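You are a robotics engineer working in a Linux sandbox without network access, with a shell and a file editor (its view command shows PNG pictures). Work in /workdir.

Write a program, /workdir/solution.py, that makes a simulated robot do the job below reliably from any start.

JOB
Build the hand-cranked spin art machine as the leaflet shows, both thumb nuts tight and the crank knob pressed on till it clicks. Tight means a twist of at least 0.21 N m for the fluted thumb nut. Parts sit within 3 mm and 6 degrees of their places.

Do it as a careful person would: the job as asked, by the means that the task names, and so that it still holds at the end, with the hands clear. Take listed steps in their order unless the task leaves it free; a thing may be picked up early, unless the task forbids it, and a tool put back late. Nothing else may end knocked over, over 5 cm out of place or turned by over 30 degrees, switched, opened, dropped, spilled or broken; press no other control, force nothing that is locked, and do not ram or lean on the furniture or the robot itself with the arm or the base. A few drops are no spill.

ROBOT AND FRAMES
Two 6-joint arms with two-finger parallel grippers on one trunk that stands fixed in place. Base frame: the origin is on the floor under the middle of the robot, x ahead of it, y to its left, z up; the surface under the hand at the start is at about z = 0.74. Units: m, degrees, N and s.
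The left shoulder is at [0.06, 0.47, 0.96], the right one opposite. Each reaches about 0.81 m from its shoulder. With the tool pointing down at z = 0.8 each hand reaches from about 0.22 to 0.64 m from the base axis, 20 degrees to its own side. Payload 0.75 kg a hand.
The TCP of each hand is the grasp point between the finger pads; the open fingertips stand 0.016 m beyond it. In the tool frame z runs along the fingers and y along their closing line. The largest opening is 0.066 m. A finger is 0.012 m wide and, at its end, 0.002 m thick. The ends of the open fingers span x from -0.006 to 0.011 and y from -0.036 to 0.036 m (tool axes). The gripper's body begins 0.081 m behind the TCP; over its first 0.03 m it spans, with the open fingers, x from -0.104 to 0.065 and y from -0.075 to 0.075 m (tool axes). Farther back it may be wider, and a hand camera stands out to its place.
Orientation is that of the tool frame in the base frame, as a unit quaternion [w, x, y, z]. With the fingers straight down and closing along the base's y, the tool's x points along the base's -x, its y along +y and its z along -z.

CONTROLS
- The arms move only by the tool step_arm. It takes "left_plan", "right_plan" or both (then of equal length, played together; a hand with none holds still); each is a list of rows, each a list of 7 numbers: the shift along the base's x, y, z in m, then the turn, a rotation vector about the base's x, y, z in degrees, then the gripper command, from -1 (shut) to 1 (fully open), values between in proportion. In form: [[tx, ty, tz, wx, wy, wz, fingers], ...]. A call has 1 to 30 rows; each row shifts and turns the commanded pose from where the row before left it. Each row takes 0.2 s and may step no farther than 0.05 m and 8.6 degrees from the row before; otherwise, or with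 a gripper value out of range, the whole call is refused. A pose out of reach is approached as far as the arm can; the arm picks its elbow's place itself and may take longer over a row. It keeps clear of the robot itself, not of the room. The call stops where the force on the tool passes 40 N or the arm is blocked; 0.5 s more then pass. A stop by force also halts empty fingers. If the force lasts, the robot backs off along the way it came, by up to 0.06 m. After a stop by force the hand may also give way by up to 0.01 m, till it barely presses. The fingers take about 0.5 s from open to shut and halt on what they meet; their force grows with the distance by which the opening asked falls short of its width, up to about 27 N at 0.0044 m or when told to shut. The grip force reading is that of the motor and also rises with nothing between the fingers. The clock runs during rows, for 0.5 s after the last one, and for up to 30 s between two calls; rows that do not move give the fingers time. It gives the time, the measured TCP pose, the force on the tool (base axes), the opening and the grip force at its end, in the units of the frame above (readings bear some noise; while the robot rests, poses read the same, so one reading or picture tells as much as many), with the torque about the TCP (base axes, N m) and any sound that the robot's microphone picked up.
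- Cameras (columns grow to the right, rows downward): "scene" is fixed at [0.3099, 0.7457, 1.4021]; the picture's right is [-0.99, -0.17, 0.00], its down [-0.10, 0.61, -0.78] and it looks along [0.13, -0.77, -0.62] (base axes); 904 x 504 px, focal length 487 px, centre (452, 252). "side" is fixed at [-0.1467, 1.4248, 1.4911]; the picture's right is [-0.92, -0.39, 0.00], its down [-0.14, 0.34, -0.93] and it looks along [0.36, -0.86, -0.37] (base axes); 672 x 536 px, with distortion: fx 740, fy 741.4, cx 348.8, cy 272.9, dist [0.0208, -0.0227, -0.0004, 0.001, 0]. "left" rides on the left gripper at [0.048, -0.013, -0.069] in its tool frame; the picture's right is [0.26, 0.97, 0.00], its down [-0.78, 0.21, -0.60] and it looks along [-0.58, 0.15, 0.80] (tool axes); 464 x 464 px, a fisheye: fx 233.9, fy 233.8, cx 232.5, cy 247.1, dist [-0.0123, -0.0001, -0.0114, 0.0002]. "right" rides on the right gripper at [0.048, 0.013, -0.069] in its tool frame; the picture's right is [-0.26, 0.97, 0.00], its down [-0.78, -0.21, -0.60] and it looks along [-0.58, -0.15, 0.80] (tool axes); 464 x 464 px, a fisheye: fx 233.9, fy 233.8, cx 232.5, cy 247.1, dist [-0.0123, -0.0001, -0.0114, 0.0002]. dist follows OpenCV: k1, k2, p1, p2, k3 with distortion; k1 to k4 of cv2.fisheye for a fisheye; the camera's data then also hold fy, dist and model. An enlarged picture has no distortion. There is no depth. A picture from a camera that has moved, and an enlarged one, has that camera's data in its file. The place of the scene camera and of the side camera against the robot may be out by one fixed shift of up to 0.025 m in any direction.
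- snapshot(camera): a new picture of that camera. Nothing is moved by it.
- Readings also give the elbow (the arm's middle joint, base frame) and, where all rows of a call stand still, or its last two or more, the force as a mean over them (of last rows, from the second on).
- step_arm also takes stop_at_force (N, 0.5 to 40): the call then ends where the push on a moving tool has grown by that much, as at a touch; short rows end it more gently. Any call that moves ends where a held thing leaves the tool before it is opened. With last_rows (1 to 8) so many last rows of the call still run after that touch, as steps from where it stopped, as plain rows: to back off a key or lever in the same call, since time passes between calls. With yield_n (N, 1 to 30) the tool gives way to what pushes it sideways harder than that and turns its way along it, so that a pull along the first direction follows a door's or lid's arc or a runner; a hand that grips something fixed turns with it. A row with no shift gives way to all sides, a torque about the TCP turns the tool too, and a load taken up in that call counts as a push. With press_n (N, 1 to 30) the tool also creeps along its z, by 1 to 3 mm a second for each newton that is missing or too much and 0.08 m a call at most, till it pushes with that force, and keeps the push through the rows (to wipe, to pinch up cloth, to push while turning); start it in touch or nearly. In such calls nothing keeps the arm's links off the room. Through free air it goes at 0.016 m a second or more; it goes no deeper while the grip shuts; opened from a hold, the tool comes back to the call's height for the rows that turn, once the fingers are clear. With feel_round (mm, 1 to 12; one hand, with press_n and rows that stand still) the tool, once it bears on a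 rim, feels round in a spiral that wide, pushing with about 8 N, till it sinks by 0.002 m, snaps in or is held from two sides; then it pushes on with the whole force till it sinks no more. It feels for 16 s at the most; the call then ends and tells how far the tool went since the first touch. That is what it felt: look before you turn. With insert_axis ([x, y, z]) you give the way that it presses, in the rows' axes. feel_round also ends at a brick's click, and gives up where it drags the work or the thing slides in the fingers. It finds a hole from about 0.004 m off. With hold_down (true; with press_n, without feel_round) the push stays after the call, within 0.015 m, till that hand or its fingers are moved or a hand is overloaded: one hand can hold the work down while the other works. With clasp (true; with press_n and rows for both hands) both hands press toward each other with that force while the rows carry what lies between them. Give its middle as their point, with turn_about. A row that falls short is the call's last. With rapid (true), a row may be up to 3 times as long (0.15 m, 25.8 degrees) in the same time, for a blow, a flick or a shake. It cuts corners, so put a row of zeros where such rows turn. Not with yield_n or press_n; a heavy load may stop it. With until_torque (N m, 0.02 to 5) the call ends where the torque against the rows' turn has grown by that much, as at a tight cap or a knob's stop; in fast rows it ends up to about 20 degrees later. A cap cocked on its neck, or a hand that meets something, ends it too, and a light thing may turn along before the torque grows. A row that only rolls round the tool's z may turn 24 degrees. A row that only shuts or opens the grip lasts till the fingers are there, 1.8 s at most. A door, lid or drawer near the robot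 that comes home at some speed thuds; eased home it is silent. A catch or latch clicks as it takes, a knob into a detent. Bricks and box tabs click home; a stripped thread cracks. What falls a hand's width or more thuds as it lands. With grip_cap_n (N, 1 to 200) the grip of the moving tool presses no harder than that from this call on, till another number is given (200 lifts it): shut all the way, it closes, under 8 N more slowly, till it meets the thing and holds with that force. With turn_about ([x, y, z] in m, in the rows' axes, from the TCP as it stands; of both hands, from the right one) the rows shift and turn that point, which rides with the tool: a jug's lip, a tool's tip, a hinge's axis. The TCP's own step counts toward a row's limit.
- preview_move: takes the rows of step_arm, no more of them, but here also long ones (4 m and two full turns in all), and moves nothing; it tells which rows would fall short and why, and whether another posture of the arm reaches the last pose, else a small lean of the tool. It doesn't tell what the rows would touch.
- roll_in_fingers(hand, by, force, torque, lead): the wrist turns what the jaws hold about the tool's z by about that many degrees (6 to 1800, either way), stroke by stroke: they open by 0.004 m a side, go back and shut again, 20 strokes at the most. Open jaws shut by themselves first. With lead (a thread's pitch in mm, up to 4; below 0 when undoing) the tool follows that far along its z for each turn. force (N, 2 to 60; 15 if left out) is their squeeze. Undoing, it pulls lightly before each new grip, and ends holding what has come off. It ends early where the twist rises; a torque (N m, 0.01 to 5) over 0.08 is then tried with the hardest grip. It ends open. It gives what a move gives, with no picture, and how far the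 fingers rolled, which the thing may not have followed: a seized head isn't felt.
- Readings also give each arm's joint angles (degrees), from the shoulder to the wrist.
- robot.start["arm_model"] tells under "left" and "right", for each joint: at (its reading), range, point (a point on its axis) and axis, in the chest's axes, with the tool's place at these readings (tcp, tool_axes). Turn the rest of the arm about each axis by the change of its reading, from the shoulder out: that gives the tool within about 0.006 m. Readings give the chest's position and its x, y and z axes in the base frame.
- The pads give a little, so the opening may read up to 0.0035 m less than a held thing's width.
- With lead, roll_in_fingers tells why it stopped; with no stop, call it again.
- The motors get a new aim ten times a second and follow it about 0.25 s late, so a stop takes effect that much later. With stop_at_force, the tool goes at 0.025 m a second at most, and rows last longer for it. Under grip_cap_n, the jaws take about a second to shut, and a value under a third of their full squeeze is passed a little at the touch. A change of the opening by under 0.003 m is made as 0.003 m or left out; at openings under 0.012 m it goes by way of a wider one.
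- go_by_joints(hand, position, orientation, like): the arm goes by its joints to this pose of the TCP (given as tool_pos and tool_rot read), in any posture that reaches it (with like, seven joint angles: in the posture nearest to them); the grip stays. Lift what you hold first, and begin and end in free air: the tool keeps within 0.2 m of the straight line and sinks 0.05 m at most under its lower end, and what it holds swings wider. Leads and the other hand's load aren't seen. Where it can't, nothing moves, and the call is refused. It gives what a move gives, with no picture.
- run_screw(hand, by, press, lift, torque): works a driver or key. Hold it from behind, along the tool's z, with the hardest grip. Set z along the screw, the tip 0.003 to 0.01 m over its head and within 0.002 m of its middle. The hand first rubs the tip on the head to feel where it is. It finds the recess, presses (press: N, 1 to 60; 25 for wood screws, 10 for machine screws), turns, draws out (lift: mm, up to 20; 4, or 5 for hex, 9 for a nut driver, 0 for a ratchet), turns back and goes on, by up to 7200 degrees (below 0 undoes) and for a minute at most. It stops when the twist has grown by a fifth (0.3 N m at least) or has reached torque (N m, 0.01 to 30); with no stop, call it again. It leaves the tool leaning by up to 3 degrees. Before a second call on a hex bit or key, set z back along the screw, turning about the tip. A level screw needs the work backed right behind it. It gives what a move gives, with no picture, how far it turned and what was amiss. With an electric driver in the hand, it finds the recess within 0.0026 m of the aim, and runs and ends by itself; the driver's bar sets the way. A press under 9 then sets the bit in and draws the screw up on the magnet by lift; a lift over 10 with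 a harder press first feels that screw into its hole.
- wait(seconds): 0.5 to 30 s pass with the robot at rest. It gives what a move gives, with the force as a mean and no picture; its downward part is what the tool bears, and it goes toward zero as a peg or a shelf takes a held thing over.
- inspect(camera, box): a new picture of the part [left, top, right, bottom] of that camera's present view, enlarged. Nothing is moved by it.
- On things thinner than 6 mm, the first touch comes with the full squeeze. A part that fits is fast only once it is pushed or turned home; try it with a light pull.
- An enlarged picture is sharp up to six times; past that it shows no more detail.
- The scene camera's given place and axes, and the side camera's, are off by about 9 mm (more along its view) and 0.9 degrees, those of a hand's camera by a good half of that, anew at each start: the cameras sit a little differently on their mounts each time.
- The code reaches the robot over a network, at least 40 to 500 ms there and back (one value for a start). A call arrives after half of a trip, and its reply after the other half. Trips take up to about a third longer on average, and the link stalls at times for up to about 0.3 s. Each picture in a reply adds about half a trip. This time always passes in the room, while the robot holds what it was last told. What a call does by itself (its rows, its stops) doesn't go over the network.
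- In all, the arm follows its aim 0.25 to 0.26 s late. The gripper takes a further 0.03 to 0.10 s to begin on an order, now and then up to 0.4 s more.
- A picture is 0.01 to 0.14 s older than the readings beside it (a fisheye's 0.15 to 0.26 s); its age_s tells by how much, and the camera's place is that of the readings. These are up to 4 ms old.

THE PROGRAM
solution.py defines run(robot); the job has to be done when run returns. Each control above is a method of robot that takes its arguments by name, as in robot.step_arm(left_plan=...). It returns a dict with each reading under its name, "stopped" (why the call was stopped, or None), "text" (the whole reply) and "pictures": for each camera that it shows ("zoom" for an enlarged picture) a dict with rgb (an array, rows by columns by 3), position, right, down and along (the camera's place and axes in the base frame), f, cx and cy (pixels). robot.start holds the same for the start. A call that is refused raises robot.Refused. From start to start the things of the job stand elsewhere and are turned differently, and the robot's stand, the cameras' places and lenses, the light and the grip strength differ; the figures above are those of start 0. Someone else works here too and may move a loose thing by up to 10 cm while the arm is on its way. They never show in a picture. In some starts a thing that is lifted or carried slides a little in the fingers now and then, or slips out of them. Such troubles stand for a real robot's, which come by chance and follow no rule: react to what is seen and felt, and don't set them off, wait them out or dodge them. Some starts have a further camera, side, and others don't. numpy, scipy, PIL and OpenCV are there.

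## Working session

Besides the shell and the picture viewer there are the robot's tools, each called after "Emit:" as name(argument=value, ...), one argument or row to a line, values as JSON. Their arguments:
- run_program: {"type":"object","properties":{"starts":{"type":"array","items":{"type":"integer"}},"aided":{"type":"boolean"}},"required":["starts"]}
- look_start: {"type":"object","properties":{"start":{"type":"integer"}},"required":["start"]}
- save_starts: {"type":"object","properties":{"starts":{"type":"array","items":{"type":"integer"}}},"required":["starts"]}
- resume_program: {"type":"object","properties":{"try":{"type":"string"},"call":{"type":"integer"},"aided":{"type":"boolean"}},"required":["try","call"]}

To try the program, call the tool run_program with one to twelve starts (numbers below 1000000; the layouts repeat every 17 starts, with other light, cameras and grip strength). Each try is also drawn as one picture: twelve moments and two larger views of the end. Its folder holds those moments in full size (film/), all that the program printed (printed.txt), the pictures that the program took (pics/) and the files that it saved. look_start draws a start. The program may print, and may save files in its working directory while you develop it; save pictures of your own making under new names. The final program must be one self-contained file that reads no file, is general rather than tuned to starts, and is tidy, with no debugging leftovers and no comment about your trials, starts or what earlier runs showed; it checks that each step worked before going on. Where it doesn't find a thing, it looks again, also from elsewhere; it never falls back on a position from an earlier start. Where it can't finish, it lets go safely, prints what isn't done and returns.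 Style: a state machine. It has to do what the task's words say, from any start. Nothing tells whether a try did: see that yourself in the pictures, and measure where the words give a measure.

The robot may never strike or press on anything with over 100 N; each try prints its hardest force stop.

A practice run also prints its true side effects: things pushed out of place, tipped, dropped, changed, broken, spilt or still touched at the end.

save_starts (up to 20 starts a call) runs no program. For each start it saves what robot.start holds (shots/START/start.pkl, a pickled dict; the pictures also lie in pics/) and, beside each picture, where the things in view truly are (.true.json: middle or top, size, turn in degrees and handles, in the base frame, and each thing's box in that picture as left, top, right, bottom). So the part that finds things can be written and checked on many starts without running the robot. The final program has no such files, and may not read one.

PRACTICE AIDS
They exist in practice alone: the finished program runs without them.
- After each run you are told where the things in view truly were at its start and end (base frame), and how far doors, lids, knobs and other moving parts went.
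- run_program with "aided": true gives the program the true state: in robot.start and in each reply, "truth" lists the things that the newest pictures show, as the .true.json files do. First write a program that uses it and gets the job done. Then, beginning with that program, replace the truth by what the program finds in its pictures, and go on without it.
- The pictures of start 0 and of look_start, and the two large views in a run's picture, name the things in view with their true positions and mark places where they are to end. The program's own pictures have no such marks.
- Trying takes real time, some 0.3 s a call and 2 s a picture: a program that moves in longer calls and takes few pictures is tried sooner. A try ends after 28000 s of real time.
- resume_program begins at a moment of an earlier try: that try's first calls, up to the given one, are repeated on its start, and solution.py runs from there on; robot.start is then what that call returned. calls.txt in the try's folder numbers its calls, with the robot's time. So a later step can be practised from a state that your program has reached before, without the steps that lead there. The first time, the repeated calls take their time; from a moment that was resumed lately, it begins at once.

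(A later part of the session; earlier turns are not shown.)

```bash
cd /workdir; mkdir -p src; cat > src/a_geom.py <<'E'
import numpy as np
import cv2
from scipy import ndimage, optimize


# ---------------------------------------------------------------- geometry

UP = np.array([0.0, 0.0, 1.0])


def unit(v):
    v = np.asarray(v, float)
    return v / max(np.linalg.norm(v), 1e-12)


def rot(vec):
    """Rotation matrix of a rotation vector in radians."""
    return cv2.Rodrigues(np.asarray(vec, float))[0]


def rotvec(R):
    w = np.array([R[2, 1] - R[1, 2], R[0, 2] - R[2, 0], R[1, 0] - R[0, 1]]) / 2
    s, c = np.linalg.norm(w), (np.trace(R[:3, :3]) - 1) / 2
    if c < -0.9:
        return cv2.Rodrigues(np.ascontiguousarray(R[:3, :3]))[0].ravel()
    return w * (np.arctan2(s, c) / s if s > 1e-12 else 1.0)


def rot_z(degrees):
    return rot([0, 0, np.radians(degrees)])


def pose(R=None, p=(0, 0, 0)):
    T = np.eye(4)
    if R is not None:
        T[:3, :3] = R
    T[:3, 3] = p
    return T


def shift(x=0.0, y=0.0, z=0.0):
    return pose(None, (x, y, z))


def inv(T):
    return pose(T[:3, :3].T, -T[:3, :3].T @ T[:3, 3])


def apply(T, points):
    return np.asarray(points, float) @ T[:3, :3].T + T[:3, 3]


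def quat_matrix(q):
    w, x, y, z = unit(q)
    return np.array([[1 - 2 * (y * y + z * z), 2 * (x * y - w * z), 2 * (x * z + w * y)],
                     [2 * (x * y + w * z), 1 - 2 * (x * x + z * z), 2 * (y * z - w * x)],
                     [2 * (x * z - w * y), 2 * (y * z + w * x), 1 - 2 * (x * x + y * y)]])
E
cat > dev/kin_test.py <<'E'
import sys; sys.path.insert(0,'src')
from a_geom import *
import pickle
np.set_printoptions(precision=2,suppress=True,linewidth=200)
def fk(q,side,par):
    a,b,l2,l3=par
    s=1 if side=='left' else -1
    q=np.radians(q)
    T=pose(rot([0,0,-s*q[0]]),(0.06,s*0.47,0.96))@pose(rot([0,q[1],0]))@shift(b,0,a)@pose(rot([0,q[2]-np.pi/2,0]))@shift(l2,0,0)@pose(rot([-s*q[3],0,0]))@pose(rot([0,q[4],0]))@shift(l3,0,0)@pose(rot([-s*q[5],0,0]))@pose(rot([0,np.pi/2,0]))
    return T
D=[]
for s in range(17):
    st=pickle.load(open(f'shots/{s}/start.pkl','rb'))
    for side in('left','right'): D.append((side,np.delete(st[side+'_joint angles'],2),pose(quat_matrix(st[side+'_tool_rot']),st[side+'_tool_pos'])))
L=pickle.load(open('runs/005_start0/log.pkl','rb'))
for rows,r,p in L[::3]: D.append(('right',np.delete(r['right_joint angles'],2),pose(quat_matrix(r['right_tool_rot']),r['right_tool_pos'])))
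def res(par): return np.concatenate([np.r_[(fk(q,s,par)[:3,3]-T[:3,3])*1000,np.degrees(rotvec(fk(q,s,par)@inv(T)))] for s,q,T in D])
o=optimize.least_squares(res,[0.3,0.06,0.3,0.2]); print(o.x*1000, o.fun.reshape(-1,6).std(0), o.fun.reshape(-1,6).mean(0))
par=o.x
def ik(T,q):
    return optimize.least_squares(lambda q:np.r_[(fk(q,'right',par)[:3,3]-T[:3,3])*1000,np.degrees(rotvec(fk(q,'right',par)@inv(T)))],q).x
st=pickle.load(open('shots/0/start.pkl','rb'))
C=pose(quat_matrix(st['right_tool_rot']),st['right_tool_pos'])
E=[]
for i,(rows,r,p) in enumerate(L):
    for row in rows: C=pose(rot(np.radians(row[3:6]))@C[:3,:3],C[:3,3]+row[:3])
    q=np.delete(r['right_joint angles'],2)
    qm=ik(pose(quat_matrix(r['right_tool_rot']),r['right_tool_pos']),q); qc=ik(C,q)
    E.append(qc-qm)
    if i<34 or i%6==0: print(i,qm,qc-qm)
E=np.array(E); print(E.min(0),E.max(0))
E
python3 dev/kin_test.py
```

```text
[300.2   59.54 299.97 199.87] [0.26 0.26 0.3  0.06 0.06 0.06] [-0.02 -0.03  0.   -0.03  0.05  0.01]
0 [40.58 43.58 63.37 -0.26 74.16 40.42] [-0.04  0.99 -2.04  0.12  0.65 -0.19]
1 [40.53 43.61 63.2  -0.24 73.99 40.26] [-0.06  1.14 -2.2   0.09  0.98 -0.09]
2 [40.47 43.89 62.7  -0.22 74.03 40.19] [-0.07  1.04 -2.05  0.08  1.1  -0.09]
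3 [40.45 43.92 62.63 -0.22 74.08 40.17] [-0.12  1.19 -2.31  0.08  1.21 -0.14]
4 [40.31 44.21 62.29 -0.22 74.13 40.03] [-0.05  1.08 -2.31  0.08  1.32 -0.07]
5 [40.25 44.25 62.21 -0.23 74.17 39.97] [-0.06  1.22 -2.58  0.08  1.44 -0.08]
6 [40.19 44.55 61.77 -0.15 74.4  39.89] [-0.07  1.11 -2.49  0.    1.38 -0.07]
7 [40.17 44.83 61.12 -0.23 74.68 39.89] [-0.11  1.02 -2.19  0.08  1.26 -0.13]
8 [40.07 44.9  60.99 -0.23 74.74 39.79] [-0.08  1.14 -2.42  0.08  1.37 -0.1 ]
9 [40.07 44.9  60.99 -0.23 74.74 39.79] [-0.01  0.95 -2.07  0.08  1.2  -0.04]
10 [40.07 44.9  61.04 -0.23 74.7  39.78] [ 0.06  0.77 -1.76  0.08  1.08  0.04]
11 [40.04 44.95 60.98 -0.15 74.79 39.73] [ 0.16  0.53 -1.35  0.    0.82  0.16]
12 [40.06 44.97 61.4  -0.18 74.67 39.77] [ 0.2   0.32 -1.43  0.03  0.78  0.19]
13 [40.07 44.93 61.66 -0.18 74.45 39.78] [ 0.26  0.18 -1.34  0.03  0.83  0.25]
14 [40.1  44.92 61.94 -0.12 74.43 39.79] [ 0.3   0.01 -1.28 -0.03  0.7   0.31]
15 [40.15 44.94 62.31 -0.13 74.21 39.84] [ 0.32 -0.19 -1.31 -0.01  0.76  0.32]
16 [40.28 44.86 62.8  -0.14 73.95 39.98] [ 0.25 -0.29 -1.47 -0.    0.86  0.25]
17 [40.28 44.87 62.86 -0.07 73.97 39.95] [ 0.33 -0.48 -1.19 -0.08  0.69  0.35]
18 [40.37 44.72 63.56 -0.16 73.5  40.07] [ 0.31 -0.5  -1.56  0.01  1.    0.3 ]
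19 [40.47 44.76 63.51 -0.08 73.59 40.15] [ 0.28 -0.72 -1.18 -0.07  0.76  0.29]
20 [40.49 44.54 64.11 -0.09 73.37 40.17] [ 0.33 -0.67 -1.46 -0.05  0.83  0.34]
21 [40.58 44.43 64.36 -0.08 73.23 40.26] [ 0.3  -0.74 -1.38 -0.06  0.82  0.32]
22 [40.67 44.22 64.86 -0.16 72.86 40.38] [ 0.28 -0.7  -1.56  0.02  1.04  0.27]
23 [40.8  44.04 64.98 -0.16 72.92 40.5 ] [ 0.23 -0.69 -1.36  0.02  0.83  0.22]
24 [40.81 43.98 65.11 -0.15 72.85 40.51] [ 0.29 -0.8  -1.17  0.02  0.75  0.28]
25 [40.82 43.95 65.13 -0.15 72.86 40.52] [ 0.21 -0.6  -1.51  0.02  0.89  0.2 ]
26 [40.83 43.93 65.11 -0.15 72.9  40.54] [ 0.12 -0.4  -1.81  0.01  1.    0.11]
27 [40.81 43.87 65.18 -0.06 72.82 40.48] [ 0.08 -0.17 -2.2  -0.08  1.23  0.1 ]
28 [40.85 43.83 64.87 -0.22 72.99 40.57] [-0.03  0.04 -2.22  0.08  1.21 -0.06]
29 [40.86 43.88 64.45 -0.21 73.2  40.58] [-0.12  0.16 -2.12  0.06  1.15 -0.14]
30 [40.73 43.95 64.02 -0.12 73.49 40.42] [-0.06  0.27 -2.02 -0.03  1.01 -0.05]
31 [40.66 43.86 63.87 -0.09 73.4  40.35] [-0.06  0.53 -2.2  -0.05  1.26 -0.05]
32 [40.64 43.9  63.71 -0.09 73.51 40.32] [-0.1   0.67 -2.38 -0.05  1.3  -0.09]
33 [40.65 43.93 63.34 -0.08 73.7  40.33] [-0.03  0.8  -2.29 -0.06  1.25 -0.02]
36 [40.61 43.97 62.62 -0.05 74.06 40.28] [ 0.25  1.22 -2.45 -0.09  1.3   0.27]
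42 [40.84 44.76 61.2   0.03 74.78 40.49] [ 0.18  0.74 -1.62 -0.16  0.86  0.22]
48 [40.55 44.71 62.71 -0.12 74.04 40.24] [-0.02 -0.13 -1.37 -0.02  0.77 -0.01]
54 [40.06 44.35 64.56 -0.1  73.11 39.75] [-0.01 -0.67 -1.55 -0.05  0.91  0.  ]
60 [39.97 43.97 64.64 -0.17 73.17 39.67] [ 0.25 -0.   -2.17  0.02  1.12  0.24]
66 [40.23 43.97 63.27 -0.1  73.89 39.91] [ 0.31  0.47 -2.08 -0.04  1.2   0.32]
72 [40.3  43.98 62.71 -0.05 74.85 39.97] [ 0.23  0.07 -1.99 -0.09  1.1   0.26]
78 [40.31 43.89 62.81 -0.09 74.26 40.  ] [ 0.22  0.55 -1.63 -0.06  0.83  0.24]
84 [40.37 43.91 63.05 -0.12 73.44 40.06] [ 0.17  0.93 -1.43 -0.03  0.82  0.17]
90 [40.33 44.05 63.57 -0.04 72.86 40.  ] [ 0.21  0.93 -1.81 -0.1   1.12  0.24]
96 [40.39 44.12 63.44 -0.1  73.57 40.07] [ 0.15  0.45 -2.11 -0.05  1.25  0.16]
102 [39.7  43.9  65.39  2.31 70.86 38.48] [-0.01 -0.86 -1.15 -0.04  0.68  0.15]
108 [40.21 43.88 62.89  0.17 74.14 40.05] [ 0.32  0.69 -1.56 -0.32  0.68  0.18]
114 [41.18 45.04 60.69 -2.19 76.89 41.38] [ 0.19  1.2  -2.44 -0.24  1.33  0.21]
120 [40.63 45.   62.6  -0.24 74.25 40.35] [-0.09 -0.43 -1.26  0.09  0.56 -0.12]
126 [39.94 45.36 60.05  1.72 77.53 39.07] [-0.11  1.17 -2.33  0.08  1.26  0.01]
132 [40.26 45.34 62.5  -0.02 74.27 40.04] [ 0.28 -0.77 -1.16 -0.13  0.54  0.19]
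138 [40.96 43.51 66.11 -1.98 70.34 41.39] [ 0.31 -0.72 -1.38 -0.25  0.63  0.25]
144 [40.57 43.47 63.63 -0.14 73.63 40.38] [-0.03  1.11 -2.29 -0.    1.19 -0.15]
150 [40.49 43.82 62.92  0.06 74.24 37.49] [ 0.06  0.74 -1.57 -0.25  0.56 -0.23]
156 [40.49 43.88 62.84  0.1  74.09 39.77] [ 0.05  0.69 -1.51 -0.24  0.72  0.46]
162 [40.48 43.95 62.82  0.03 74.12 42.88] [ 0.04  0.63 -1.5  -0.14  0.7   0.33]
168 [40.46 43.91 63.    0.01 73.99 40.57] [ 0.08  0.66 -1.66 -0.16  0.83 -0.34]
[-0.12 -1.1  -2.58 -0.53  0.04 -0.35] [ 0.4   1.22 -0.69  0.29  1.58  0.59]
```

```bash
cd /workdir; cat > dev/kin_test2.py <<'E'
import sys; sys.path.insert(0,'src')
from a_geom import *
import pickle
np.set_printoptions(precision=3,suppress=True,linewidth=200)
def chain(q,side):
    s=1 if side=='left' else -1
    q=np.radians(q)
    offs=[(0.06,s*0.47,0.96),(0,0,0),(0.05955,0,0.3),(0,0,0),(0,0,0.3),(0,0,0)]
    axes=np.array([(0,0,-s),(0,1,0),(0,1,0),(0,0,-s),(0,1,0),(0,0,-s)],float)
    T=np.eye(4); P=[];A=[]
    for o,a,x in zip(offs,axes,q):
        T=T@pose(rot(a*x),o); P.append(T[:3,3]);A.append(T[:3,:3]@a)
    T=T@shift(z=0.1998); P=np.array(P);A=np.array(A)
    J=np.vstack([np.cross(A,T[:3,3]-P).T,A.T])
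    return T,J,P
def est(r,side):
    q0=np.delete(r[side+'_joint angles'],2); R=quat_matrix(r[side+'_tool_rot'])
    def f(q):
        T,J,P=chain(q,side)
        return np.r_[(q-q0)/0.03,(T[:3,3]-r[side+'_tool_pos'])/0.00005,(P[2]-r[side+'_elbow'])/0.00005,np.degrees(rotvec(T[:3,:3]@R.T))/0.035]
    o=optimize.least_squares(f,q0); return o.x,o.fun
def ik(T,q):
    return optimize.least_squares(lambda q:np.r_[(chain(q,'right')[0][:3,3]-T[:3,3])*1000,np.degrees(rotvec(chain(q,'right')[0]@inv(T)))],q).x
if __name__=='__main__':
  L=pickle.load(open('runs/005_start0/log.pkl','rb'))
  st=pickle.load(open('shots/0/start.pkl','rb'))
  Q=[];F=[];Tau=[]
  for rows,r,p in L:
    q,f=est(r,'right'); Q.append(q);F.append(f); Tau.append(chain(q,'right')[1].T@np.r_[r['right_force'],r['right_moment']])
  print(np.mean(F,0),np.std(F,0))
  Q=np.array(Q);Tau=np.array(Tau)
  def errs(x):
    C=pose(rot(np.radians(x[3:]))@quat_matrix(st['right_tool_rot']),st['right_tool_pos']+x[:3]/1000); E=[]
    for (rows,r,p),q in zip(L,Q):
        for row in rows: C=pose(rot(np.radians(row[3:6]))@C[:3,:3],C[:3,3]+row[:3])
        qq=q.copy()
        for k in range(3):
            T,J,_=chain(qq,'right'); qq+=np.degrees(np.linalg.solve(J,np.r_[C[:3,3]-T[:3,3],rotvec(C@inv(T))]))
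        E.append(qq-q)
    return np.array(E)
  E=errs(np.zeros(6))
  for j in range(6):
    A=np.c_[Tau[:,j],np.ones(len(E))]; c=np.linalg.lstsq(A,E[:,j],rcond=None)[0]; print(j,c,'kp',-57.3/c[0],'res',np.std(A@c-E[:,j]),np.percentile(Tau[:,j],[3,97]),np.percentile(E[:,j],[3,97]))
  for i in range(0,34,2): print(Q[i],E[i],Tau[i])
E
python3 dev/kin_test2.py
```

```text
[-0.222  0.114 -0.608  0.429 -0.116  0.181  0.475 -0.174 -0.242 -1.441  0.026 -0.041 -0.015  0.975  0.193] [1.27  1.456 1.959 1.704 1.641 0.802 1.268 1.261 1.397 5.044 4.776 4.104 1.573 1.57  0.953]
0 [-0.234  0.128] kp 244.58065898978384 res 0.1330521674150096 [-0.494  0.523] [-0.096  0.366]
1 [0.084 0.3  ] kp -683.8178138688186 res 0.591040185669117 [-1.922  2.603] [-0.819  1.125]
2 [-0.099 -1.678] kp 579.0539986368714 res 0.25375069557690316 [-4.939  4.57 ] [-2.413 -1.012]
3 [-0.406 -0.113] kp 141.11645270446766 res 0.1361121762147907 [-0.231  0.24 ] [-0.416  0.098]
4 [0.056 0.859] kp -1024.274065562231 res 0.2670257729011371 [-3.898  3.182] [0.343 1.363]
5 [-2.181  0.132] kp 26.267328433777173 res 0.18435483695835264 [-0.078  0.059] [-0.269  0.497]
[40.557 43.66  63.232 -0.213 74.271 40.337] [-0.019  0.932 -1.951  0.068  0.577 -0.105] [-0.115  1.094  4.011 -0.151  3.183 -0.039]
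[40.461 43.937 62.599 -0.205 74.138 40.131] [-0.06   1.014 -1.994  0.059  1.025 -0.036] [ 0.273  1.778  4.61   0.026  3.062 -0.008]
[40.314 44.29  62.123 -0.226 74.286 40.014] [-0.049  1.026 -2.204  0.078  1.198 -0.055] [ 0.166  1.315  4.432 -0.014  3.153  0.022]
[40.2   44.518 61.788 -0.171 74.388 39.901] [-0.072  1.168 -2.565  0.021  1.422 -0.079] [0.341 1.39  4.507 0.055 3.188 0.012]
[40.061 45.017 60.771 -0.178 74.933 39.727] [-0.067  1.045 -2.256  0.027  1.209 -0.04 ] [0.346 1.48  4.388 0.043 3.073 0.012]
[40.051 45.023 60.795 -0.175 74.916 39.723] [ 0.078  0.663 -1.572  0.025  0.894  0.099] [-0.233 -1.216 -0.82  -0.14  -0.106  0.011]
[40.055 45.015 61.317 -0.15  74.726 39.722] [ 0.21   0.301 -1.398  0.003  0.759  0.236] [-0.297 -1.575 -2.771 -0.194 -1.556 -0.029]
[40.14  44.952 61.867 -0.193 74.488 39.821] [ 0.261 -0.    -1.262  0.047  0.676  0.275] [-0.407 -1.219 -3.492 -0.285 -2.333 -0.079]
[40.247 44.928 62.669 -0.065 74.056 39.91 ] [ 0.291 -0.336 -1.388 -0.079  0.792  0.323] [-0.492 -0.835 -4.146 -0.275 -3.099 -0.079]
[40.357 44.757 63.447 -0.122 73.619 40.021] [ 0.319 -0.52  -1.502 -0.021  0.919  0.35 ] [-0.087 -0.408 -4.304 -0.107 -3.442 -0.019]
[40.492 44.536 64.082 -0.097 73.408 40.133] [ 0.322 -0.65  -1.48  -0.045  0.824  0.377] [-0.293 -0.541 -4.972 -0.158 -3.909 -0.029]
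[40.662 44.291 64.692 -0.131 73.034 40.325] [ 0.292 -0.751 -1.443 -0.009  0.897  0.324] [-0.231  0.003 -4.612 -0.134 -3.841 -0.03 ]
[40.792 44.042 64.978 -0.112 72.972 40.493] [ 0.302 -0.843 -1.09  -0.026  0.663  0.297] [-0.019 -0.578 -4.818 -0.066 -3.713 -0.019]
[40.791 43.911 65.107 -0.068 72.91  40.487] [ 0.162 -0.37  -1.857 -0.072  1.022  0.162] [-0.131  0.427 -2.574 -0.104 -2.295 -0.019]
[40.793 43.885 64.743 -0.09  73.108 40.491] [ 0.022  0.002 -2.141 -0.051  1.125  0.019] [-0.039  2.73   2.43  -0.066  0.654 -0.039]
[40.734 43.891 64.098 -0.119 73.39  40.411] [-0.058  0.346 -2.152 -0.024  1.148 -0.04 ] [ 0.286  2.482  2.913  0.071  1.221 -0.019]
[40.639 43.858 63.753 -0.103 73.485 40.369] [-0.102  0.734 -2.473 -0.042  1.364 -0.136] [-0.124  1.786  3.307 -0.056  1.894  0.021]
```

```bash
cd /workdir; sed -i 's|Tau.append(chain(q,.right.)\[1\].T@np.r_\[r\[.right_force.\],r\[.right_moment.\]\])|T_,J_,P_=chain(q,"right"); Tau.append(np.r_[(np.cross(J_[3:].T,P_[4]-P_)@r["right_force"])[:3],(J_[3:].T@r["right_moment"])[3:]])|; s|(P\[2\]-r\[side+._elbow.\])/0.00005|(P[2]-r[side+"_elbow"])/0.0003|; s|_tool_pos.\])/0.00005|_tool_pos'"'"'])/0.0001|' dev/kin_test2.py; python3 dev/kin_test2.py
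```

```text
[-0.037 -0.133 -0.273  0.004 -0.413  0.307  0.145 -0.051  0.069 -0.349  0.018  0.102 -0.167  0.612  0.351] [0.918 0.841 0.758 0.688 0.704 0.598 0.601 0.503 0.413 1.049 1.038 0.962 0.968 1.112 0.69 ]
0 [-0.242  0.121] kp 236.7534524169672 res 0.12735495455695786 [-0.52  0.45] [-0.1    0.356]
1 [-0.328  0.42 ] kp 174.52360184337954 res 0.17759973297724505 [-1.914  3.553] [-0.802  1.135]
2 [-0.296 -1.661] kp 193.89917878938107 res 0.23268337543570017 [-1.399  1.754] [-2.398 -1.038]
3 [-1.248 -0.102] kp 45.90561362806681 res 0.09660575607301256 [-0.13   0.124] [-0.421  0.114]
4 [-0.762  0.872] kp 75.18540423435603 res 0.22158279638882064 [-0.299  0.31 ] [0.344 1.336]
5 [-2.15   0.129] kp 26.6492927114243 res 0.18295016464191124 [-0.078  0.059] [-0.277  0.498]
[40.546 43.612 63.304 -0.204 74.207 40.332] [-0.008  0.98  -2.024  0.06   0.641 -0.099] [-0.147 -2.089  0.831 -0.101  0.291 -0.039]
[40.461 43.958 62.567 -0.206 74.163 40.132] [-0.061  0.994 -1.962  0.059  1.001 -0.037] [ 0.276 -1.283  1.547 -0.076 -0.29  -0.008]
[40.304 44.295 62.11  -0.208 74.285 40.007] [-0.039  1.021 -2.191  0.06   1.199 -0.049] [ 0.198 -1.838  1.279 -0.089 -0.27   0.022]
[40.203 44.582 61.688 -0.177 74.473 39.903] [-0.074  1.104 -2.466  0.028  1.338 -0.081] [ 0.363 -1.796  1.316 -0.077 -0.284  0.012]
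[40.052 44.992 60.805 -0.155 74.891 39.721] [-0.059  1.069 -2.29   0.004  1.252 -0.034] [ 0.366 -1.594  1.315 -0.09  -0.285  0.012]
[40.032 45.005 60.815 -0.143 74.884 39.711] [ 0.097  0.681 -1.592 -0.006  0.926  0.111] [-0.224 -1.11  -0.713 -0.059  0.08   0.011]
[40.037 44.983 61.369 -0.123 74.689 39.711] [ 0.228  0.333 -1.45  -0.025  0.796  0.247] [-0.333 -0.018 -1.216 -0.074  0.292 -0.029]
[40.101 44.954 61.868 -0.114 74.486 39.795] [ 0.3   -0.002 -1.263 -0.033  0.678  0.3  ] [-0.495  1.113 -1.159 -0.105  0.333 -0.079]
[40.271 44.9   62.711 -0.112 74.013 39.925] [ 0.267 -0.309 -1.431 -0.033  0.836  0.307] [-0.586  2.265 -1.048 -0.067  0.287 -0.079]
[40.359 44.789 63.392 -0.123 73.661 40.022] [ 0.316 -0.552 -1.446 -0.02   0.877  0.349] [-0.116  3.033 -0.86  -0.065  0.236 -0.018]
[40.486 44.589 63.999 -0.088 73.476 40.129] [ 0.328 -0.702 -1.397 -0.054  0.757  0.381] [-0.333  3.366 -1.06  -0.038  0.288 -0.029]
[40.66  44.323 64.632 -0.124 73.071 40.323] [ 0.294 -0.782 -1.383 -0.016  0.86   0.326] [-0.273  3.846 -0.767 -0.035  0.26  -0.03 ]
[40.798 44.027 64.992 -0.123 72.964 40.497] [ 0.296 -0.828 -1.105 -0.015  0.671  0.293] [-0.048  3.136 -1.105 -0.048  0.302 -0.019]
[40.814 43.949 65.052 -0.115 72.962 40.503] [ 0.14  -0.408 -1.803 -0.024  0.969  0.147] [-0.158  2.721 -0.278 -0.048  0.209 -0.019]
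[40.815 43.894 64.725 -0.14  73.107 40.507] [-0.001 -0.008 -2.123 -0.002  1.125  0.003] [-0.077  2.076  1.775 -0.04  -0.293 -0.038]
[40.723 43.901 64.088 -0.102 73.411 40.404] [-0.047  0.336 -2.142 -0.041  1.127 -0.033] [ 0.27   1.262  1.692 -0.028 -0.257 -0.019]
[40.653 43.905 63.678 -0.116 73.561 40.376] [-0.115  0.687 -2.398 -0.029  1.287 -0.143] [-0.1   -0.107  1.411 -0.022 -0.265  0.021]
```

```bash
cd /workdir
cat > src/b_kin.py <<'E'
from a_geom import *


# ---------------------------------------------------------------- arm kinematics

SIDES = {"left": 1.0, "right": -1.0}
ELBOW_OFFSET, UPPER_ARM, FOREARM, HAND = 0.05955, 0.3, 0.3, 0.1998
JOINT_LOW = np.array([-175.0, -104, 2, -175, -105, -175])
JOINT_HIGH = np.array([175.0, 70, 178, 175, 126, 175])


def shoulder(side):
    return np.array([0.06, 0.47 * SIDES[side], 0.96])


def forward(side, q):
    """Tool pose, joint points and joint axes for six joint angles in degrees."""
    s = SIDES[side]
    offsets = (shoulder(side), (0, 0, 0), (ELBOW_OFFSET, 0, UPPER_ARM), (0, 0, 0), (0, 0, FOREARM), (0, 0, 0))
    local = np.array([(0, 0, -s), (0, 1, 0), (0, 1, 0), (0, 0, -s), (0, 1, 0), (0, 0, -s)], float)
    T, points, axes = np.eye(4), [], []
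    for offset, axis, angle in zip(offsets, local, np.radians(q)):
        T = T @ pose(rot(axis * angle), offset)
        points.append(T[:3, 3])
        axes.append(T[:3, :3] @ axis)
    return T @ shift(z=HAND), np.array(points), np.array(axes)


def jacobian(side, q):
    """Tool shift (m) and turn (rad) per degree of each joint."""
    T, points, axes = forward(side, q)
    return np.radians(np.vstack([np.cross(axes, T[:3, 3] - points).T, axes.T]))


def inverse(side, T):
    """Joint angles for one tool pose or a stack of them; a pose out of reach gives a straight elbow."""
    s = SIDES[side]
    R = T[..., :3, :3]
    d = T[..., :3, 3] - HAND * R[..., 2] - shoulder(side)
    yaw, out, high = np.arctan2(d[..., 1], d[..., 0]), np.hypot(d[..., 0], d[..., 1]), d[..., 2]
    upper, crook = np.hypot(ELBOW_OFFSET, UPPER_ARM), np.arctan2(ELBOW_OFFSET, UPPER_ARM)
    bend = np.arccos(np.clip((out ** 2 + high ** 2 - upper ** 2 - FOREARM ** 2) / (2 * upper * FOREARM), -1, 1))
    first = np.arctan2(out, high) - np.arctan2(FOREARM * np.sin(bend), upper + FOREARM * np.cos(bend))
    cy, sy = np.cos(yaw)[..., None], np.sin(yaw)[..., None]
    cp, sp = np.cos(first + bend)[..., None], np.sin(first + bend)[..., None]
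    ahead = cy * R[..., 0, :] + sy * R[..., 1, :]
    x, y, z = cp * ahead - sp * R[..., 2, :], cy * R[..., 1, :] - sy * R[..., 0, :], sp * ahead + cp * R[..., 2, :]
    return np.degrees(np.stack([-s * yaw, first - crook, bend + crook, -s * np.arctan2(y[..., 2], x[..., 2]),
                                np.arccos(np.clip(z[..., 2], -1, 1)), -s * np.arctan2(z[..., 1], -z[..., 0])], -1))


def tool_rotation(heading, lean=0.0):
    """Fingers down and leaning toward the heading, which is also the way that the hand's camera faces."""
    return rot_z(heading) @ rot([0, np.radians(180 - lean), 0])
E
cat > dev/arm0.py <<'E'
import sys; sys.path.insert(0,'/workdir/src')
from b_kin import *
import pickle, time
BAND=np.array([.2,.95,.5,.12,.3,.3])
def read_q(r,side):
    q=np.delete(r[side+'_joint angles'],2).astype(float); R=quat_matrix(r[side+'_tool_rot'])
    T,P,A=forward(side,q); J=jacobian(side,q)
    Je=np.radians(np.cross(A,P[2]-P).T); Je[:,2:]=0
    M=np.vstack([np.eye(6)/.035,J[:3]/1e-4,Je/3e-4,J[3:]/7e-4])
    b=np.r_[np.zeros(6),(r[side+'_tool_pos']-T[:3,3])/1e-4,(r[side+'_elbow']-P[2])/3e-4,rotvec(R@T[:3,:3].T)/7e-4]
    return q+np.linalg.lstsq(M,b,rcond=None)[0]
class Arm:
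    def __init__(s,robot,side,log):
        s.robot,s.side,s.log=robot,side,log; s.grip=1.0
        s.q=read_q(robot.start,side); s.cmd=forward(side,s.q)[0]
    @property
    def T(s): return forward(s.side,s.q)[0]
    def send(s,poses,tag=None,**k):
        for i in range(0,len(poses),30):
            rows=[]
            for P in poses[i:i+30]:
                rows.append([*map(float,P[:3,3]-s.cmd[:3,3]),*map(float,np.degrees(rotvec(P[:3,:3]@s.cmd[:3,:3].T))),float(s.grip)]); s.cmd=P
            r=s.robot.step_arm(**{s.side+'_plan':rows},**k); s.q=read_q(r,s.side); r.pop('truth',None)
            s.log.append(dict(kind='move',side=s.side,r=r,cmd=s.cmd,q=s.q,tag=tag,path=poses[i:i+30]))
            if r['stopped']: print(r['stopped'])
        return r
    def path(s,qg):
        q0=inverse(s.side,s.cmd); n=1
        while True:
            P=[forward(s.side,q0+(qg-q0)*k/n)[0] for k in range(n+1)]
            if all(np.linalg.norm(a[:3,3]-b[:3,3])<.04 and np.linalg.norm(rotvec(a@inv(b)))<.14 for a,b in zip(P,P[1:])): return P[1:]
            n+=1
    def go(s,T,fine=0):
        qd=inverse(s.side,T)
        s.send(s.path(qd+np.sign(qd-s.q)*BAND),('go',qd))
        for i in range(fine):
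            s.send(s.path(inverse(s.side,s.cmd)+qd-s.q),('fine',qd))
    def snap(s,tag=None,box=None):
        r=s.robot.inspect(camera=s.side,box=box) if box else s.robot.snapshot(camera=s.side)
        p=r['pictures']['zoom' if box else s.side]
        s.log.append(dict(kind='pic',side=s.side,p=p,q=s.q,tag=tag,box=box,grip=s.grip,truth=r.get('truth')))
        return p
def proj(p,X):
    d=np.atleast_2d(X)-p['position']; c=np.c_[d@p['right'],d@p['down'],d@p['along']]
    if p.get('model')=='fisheye':
        r=np.hypot(c[:,0],c[:,1]); th=np.arctan2(r,c[:,2]); return c[:,:2]*(th/r*p['f'])[:,None]+[p['cx'],p['cy']]
    return c[:,:2]/c[:,2:]*p['f']+[p['cx'],p['cy']]
E
cat > solution.py <<'E'
import sys; sys.path.insert(0,'/workdir/dev')
from arm0 import *
def run(robot):
    t0=time.time()
    log=[dict(kind='start',r=robot.start)]
    tr=robot.start['truth']
    tr=tr['things'] if isinstance(tr,dict) else tr
    base=[t for t in tr if t['name']=='spin art base'][0]
    arms={s:Arm(robot,s,log) for s in SIDES}
    rng=np.random.default_rng(int(base['centre'][0]*1000))
    def park(s): arms[s].go(pose(tool_rotation(20*SIDES[s]),(0.33,0.6*SIDES[s],1.03)))
    for s in SIDES: park(s)
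    sc=robot.snapshot(camera='scene')['pictures']['scene']; log.append(dict(kind='scene',p=sc,tag='full'))
    seen=[]
    pts=[(t['name'],np.array(t['centre'])) for t in tr]+[('base end',np.array(base['centre'])+[0,d,0]) for d in(-.13,.13)]+[('bridge end',np.array(t['centre'])+[0,d,0]) for d in(-.13,.13) for t in tr if t['name']=='bridge bar']
    for n,c in pts:
        if any(np.linalg.norm(c-x)<.01 for x in seen): continue
        seen.append(c); u,v=proj(sc,c)[0]; u=int(np.clip(u,76,828)); v=int(np.clip(v,60,444)); h=58 if n in('splash bowl','guard ring') else 42
        log.append(dict(kind='scene',p=robot.inspect(camera='scene',box=[u-75,v-h,u+75,v+h])['pictures']['zoom'],tag=n))
    print('scene',time.time()-t0,len(seen))
    for s,a in arms.items():
        n=0
        while n<22:
            p=np.array(base['centre'])+[rng.uniform(-.2,.03),rng.uniform(-.05,.2)*SIDES[s],0]; p[2]=rng.uniform(.87,.95)
            hd=np.degrees(np.arctan2(*(base['centre']-p)[1::-1]))*.7+rng.uniform(-40,40)
            T=pose(tool_rotation(hd,rng.uniform(-10,25)),p); q=inverse(s,T)
            if q[2]<33 or (q<JOINT_LOW+5).any() or (q>JOINT_HIGH-3).any(): continue
            n+=1; a.go(T); a.snap('rand')
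        park(s)
    print(time.time()-t0)
    pickle.dump(log,open('log.pkl','wb'))
E
```

```text
(no output)
```

Emit:
run_program(
  starts=[1,5,11],
  aided=true,
)

```text
start 1: the program ran to its end; ended at 137 s after 113 calls; force stops 0; side effects: none; picture: runs/006_start1/film.png
truly, at the start (base frame, m): spin art base middle [0.418, 0.028, 0.777], turned -92.0 degrees; brass bush middle [0.243, 0.215, 0.744], turned 22.0 degrees; brass bush middle [0.284, 0.185, 0.744], turned -76.0 degrees; brass bush middle [0.258, -0.032, 0.744], turned -64.0 degrees; crank gear middle [0.546, -0.265, 0.767], turned -89.0 degrees; double gear middle [0.368, -0.459, 0.755], turned 32.0 degrees; spindle gear middle [0.591, -0.405, 0.775], turned -146.0 degrees; spacer pillar middle [0.259, -0.15, 0.76], turned 1.0 degrees; spacer pillar middle [0.267, 0.095, 0.76], turned 73.0 degrees; bridge bar middle [0.584, 0.013, 0.75], turned -86.0 degrees; spin paint bottle middle [0.275, -0.241, 0.784], turned 12.0 degrees; spin paint bottle middle [0.451, -0.327, 0.784], turned 86.0 degrees; splash bowl middle [0.34, 0.352, 0.766], turned -168.0 degrees; canvas cradle middle [0.368, -0.261, 0.752], turned -6.0 degrees; mini canvas middle [0.293, -0.344, 0.748], turned -2.0 degrees; guard ring middle [0.624, 0.423, 0.748], turned -110.0 degrees
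truly, at the end (base frame, m): spin art base middle [0.418, 0.028, 0.777], turned -92.0 degrees; brass bush middle [0.243, 0.215, 0.744], turned 22.0 degrees; brass bush middle [0.284, 0.185, 0.744], turned -76.0 degrees; brass bush middle [0.258, -0.032, 0.744], turned -64.0 degrees; crank gear middle [0.546, -0.265, 0.767], turned -89.0 degrees; double gear middle [0.368, -0.459, 0.755], turned 32.0 degrees; spindle gear middle [0.591, -0.405, 0.775], turned -146.0 degrees; spacer pillar middle [0.259, -0.15, 0.76], turned 1.0 degrees; spacer pillar middle [0.267, 0.095, 0.76], turned 73.0 degrees; bridge bar middle [0.584, 0.013, 0.75], turned -86.0 degrees; spin paint bottle middle [0.275, -0.241, 0.784], turned 12.0 degrees; spin paint bottle middle [0.451, -0.327, 0.784], turned 86.0 degrees; splash bowl middle [0.34, 0.352, 0.766], turned -168.0 degrees; canvas cradle middle [0.368, -0.261, 0.752], turned -6.0 degrees; mini canvas middle [0.293, -0.344, 0.748], turned -2.0 degrees; guard ring middle [0.624, 0.423, 0.748], turned -110.0 degrees
scene 22.931489944458008 20
128.71280527114868

start 5: the program ran to its end; ended at 110 s after 113 calls; force stops 0; side effects: none; picture: runs/006_start5/film.png
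truly, at the start (base frame, m): spin art base middle [0.474, -0.011, 0.777], turned -88.0 degrees; brass bush middle [0.355, 0.011, 0.744], turned 89.0 degrees; brass bush middle [0.392, 0.235, 0.744], turned -23.0 degrees; brass bush middle [0.348, -0.183, 0.744], turned -168.0 degrees; crank gear middle [0.618, -0.28, 0.767], turned -74.0 degrees; double gear middle [0.48, -0.498, 0.755], turned 85.0 degrees; spindle gear middle [0.376, -0.505, 0.775], turned -138.0 degrees; spacer pillar middle [0.288, -0.286, 0.76], turned 117.0 degrees; spacer pillar middle [0.309, 0.02, 0.76], turned -116.0 degrees; bridge bar middle [0.606, -0.009, 0.75], turned -90.0 degrees; spin paint bottle middle [0.601, -0.425, 0.784], turned 25.0 degrees; spin paint bottle middle [0.34, -0.276, 0.784], turned 103.0 degrees; splash bowl middle [0.407, 0.383, 0.766], turned -73.0 degrees; canvas cradle middle [0.468, -0.267, 0.752], turned 3.0 degrees; mini canvas middle [0.37, -0.362, 0.748], turned 11.0 degrees; guard ring middle [0.715, 0.391, 0.748], turned 94.0 degrees
truly, at the end (base frame, m): spin art base middle [0.474, -0.011, 0.777], turned -88.0 degrees; brass bush middle [0.355, 0.011, 0.744], turned 89.0 degrees; brass bush middle [0.392, 0.235, 0.744], turned -23.0 degrees; brass bush middle [0.348, -0.183, 0.744], turned -168.0 degrees; crank gear middle [0.618, -0.28, 0.767], turned -74.0 degrees; double gear middle [0.48, -0.498, 0.755], turned 85.0 degrees; spindle gear middle [0.376, -0.505, 0.775], turned -138.0 degrees; spacer pillar middle [0.288, -0.286, 0.76], turned 117.0 degrees; spacer pillar middle [0.309, 0.02, 0.76], turned -116.0 degrees; bridge bar middle [0.606, -0.009, 0.75], turned -90.0 degrees; spin paint bottle middle [0.601, -0.425, 0.784],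 turned 25.0 degrees; spin paint bottle middle [0.34, -0.276, 0.784], turned 103.0 degrees; splash bowl middle [0.407, 0.383, 0.766], turned -73.0 degrees; canvas cradle middle [0.468, -0.267, 0.752], turned 3.0 degrees; mini canvas middle [0.37, -0.362, 0.748], turned 11.0 degrees; guard ring middle [0.715, 0.391, 0.748], turned 94.0 degrees
scene 18.943121910095215 20
111.62796592712402

start 11: the program ran to its end; ended at 122 s after 113 calls; force stops 0; side effects: none; picture: runs/006_start11/film.png
truly, at the start (base frame, m): spin art base middle [0.384, 0.05, 0.777], turned -90.0 degrees; brass bush middle [0.283, 0.197, 0.744], turned 15.0 degrees; brass bush middle [0.212, 0.079, 0.744], turned -7.0 degrees; brass bush middle [0.272, 0.075, 0.744], turned -125.0 degrees; crank gear middle [0.546, -0.234, 0.767], turned -84.0 degrees; double gear middle [0.397, -0.319, 0.755], turned -89.0 degrees; spindle gear middle [0.482, -0.413, 0.775], turned 108.0 degrees; spacer pillar middle [0.225, 0.022, 0.76], turned 27.0 degrees; spacer pillar middle [0.347, -0.228, 0.76], turned -146.0 degrees; bridge bar middle [0.543, 0.051, 0.75], turned -89.0 degrees; spin paint bottle middle [0.234, -0.479, 0.784], turned -9.0 degrees; spin paint bottle middle [0.563, -0.414, 0.784], turned 140.0 degrees; splash bowl middle [0.327, 0.381, 0.766], turned -87.0 degrees; canvas cradle middle [0.356, -0.505, 0.752], turned 21.0 degrees; mini canvas middle [0.275, -0.339, 0.748], turned 44.0 degrees; guard ring middle [0.558, 0.433, 0.748], turned 66.0 degrees
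truly, at the end (base frame, m): spin art base middle [0.384, 0.05, 0.777], turned -90.0 degrees; brass bush middle [0.283, 0.197, 0.744], turned 15.0 degrees; brass bush middle [0.212, 0.079, 0.744], turned -7.0 degrees; brass bush middle [0.272, 0.075, 0.744], turned -125.0 degrees; crank gear middle [0.546, -0.234, 0.767], turned -84.0 degrees; double gear middle [0.397, -0.319, 0.755], turned -89.0 degrees; spindle gear middle [0.482, -0.413, 0.775], turned 108.0 degrees; spacer pillar middle [0.225, 0.022, 0.76], turned 27.0 degrees; spacer pillar middle [0.347, -0.228, 0.76], turned -146.0 degrees; bridge bar middle [0.543, 0.051, 0.75], turned -89.0 degrees; spin paint bottle middle [0.234, -0.479, 0.784], turned -9.0 degrees; spin paint bottle middle [0.563, -0.414, 0.784], turned 140.0 degrees; splash bowl middle [0.327, 0.381, 0.766], turned -87.0 degrees; canvas cradle middle [0.356, -0.505, 0.752], turned 21.0 degrees; mini canvas middle [0.275, -0.339, 0.748], turned 44.0 degrees; guard ring middle [0.558, 0.433, 0.748], turned 66.0 degrees
scene 19.213881254196167 20
119.7168984413147
```

```bash
df -h /workdir | tail -1; du -sh /workdir/runs/*
```

```text
/dev/vda        252G  1.9G   80G   3% /
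9.2M	/workdir/runs/002_start0
5.8M	/workdir/runs/003_start0
25M	/workdir/runs/004_start0
96M	/workdir/runs/005_start0
91M	/workdir/runs/006_start1
92M	/workdir/runs/006_start11
90M	/workdir/runs/006_start5
```

```bash
cd /workdir
python3 - <<'E'
import pickle, cv2, numpy as np
L=pickle.load(open('runs/006_start5/log.pkl','rb'))
P=[e for e in L if e['kind']=='pic']
ims=[P[i]['p']['rgb'] for i in (0,3,6,9,24,27,30,33)]
cv2.imwrite('dev/m.png',np.vstack([np.hstack(ims[:4]),np.hstack(ims[4:])])[...,::-1])
E
```

```text
(no output)
```

View /workdir/dev/m.png

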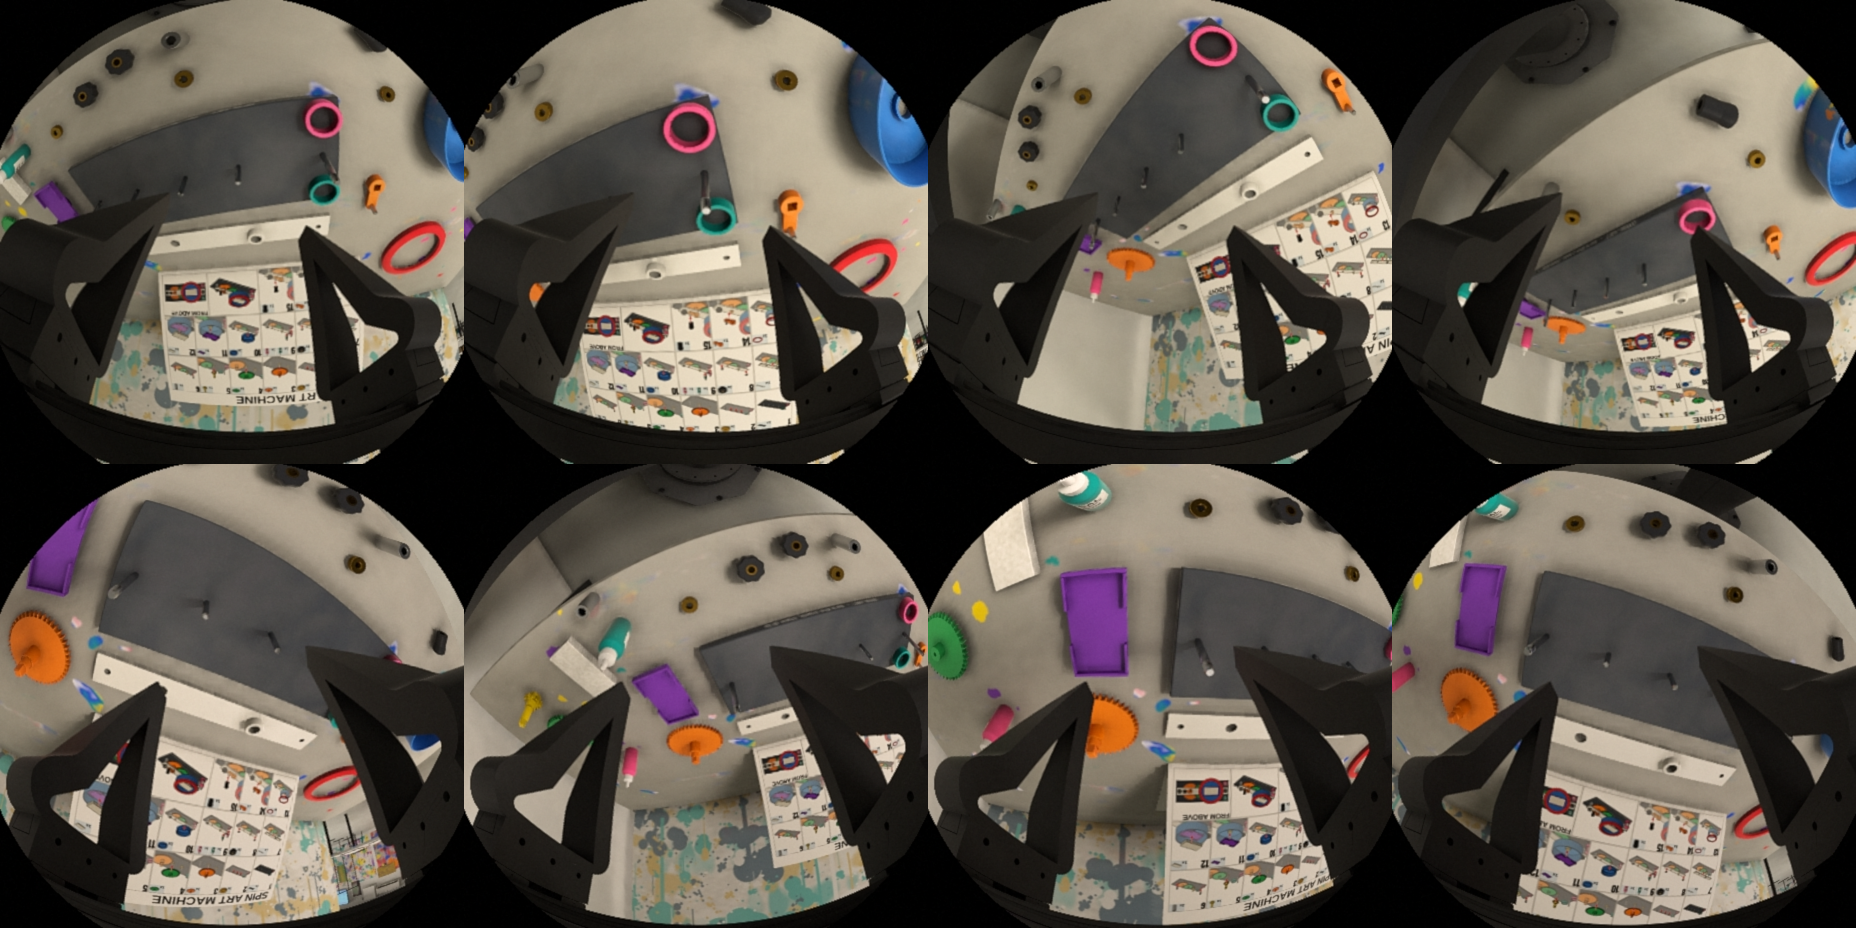

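```bash
cd /workdir; python3 - <<'E'
import pickle, cv2, numpy as np, sys
sys.path.insert(0,'dev')
from arm0 import proj
L=pickle.load(open('runs/006_start1/log.pkl','rb'))
tr=L[0]['r']['truth']; tr=tr['things'] if isinstance(tr,dict) else tr
Z=[e for e in L if e['kind']=='scene' and e['tag']!='full']
def crop(c,s):
    best=None
    for e in Z:
        p=e['p']; u,v=proj(p,c)[0]; h=s*p['f']/np.linalg.norm(c-p['position'])
        m=min(u-h,904-u-h,v-h,504-v-h)
        if best is None or m>best[0]: best=(m,p,u,v,h)
    m,p,u,v,h=best; k=200/h
    return cv2.warpAffine(p['rgb'],np.array([[k,0,200-k*u],[0,k,200-k*v]]),(400,400),flags=cv2.INTER_CUBIC)
T={t['name']:t for t in tr}
ims=[crop(np.array(T[n]['centre']),max(T[n]['size'])*.6) for n in ['brass bush','crank gear','double gear','spindle gear','spacer pillar','spin paint bottle','splash bowl','canvas cradle','mini canvas','guard ring']]
b=np.array(T['spin art base']['centre'])
ims+=[crop(b+[0,.15,0],.06),crop(b+[0,-.12,0],.06)]
cv2.imwrite('dev/m.png',np.vstack([np.hstack(ims[i:i+4]) for i in(0,4,8)])[...,::-1])
E
```

```text
(no output)
```

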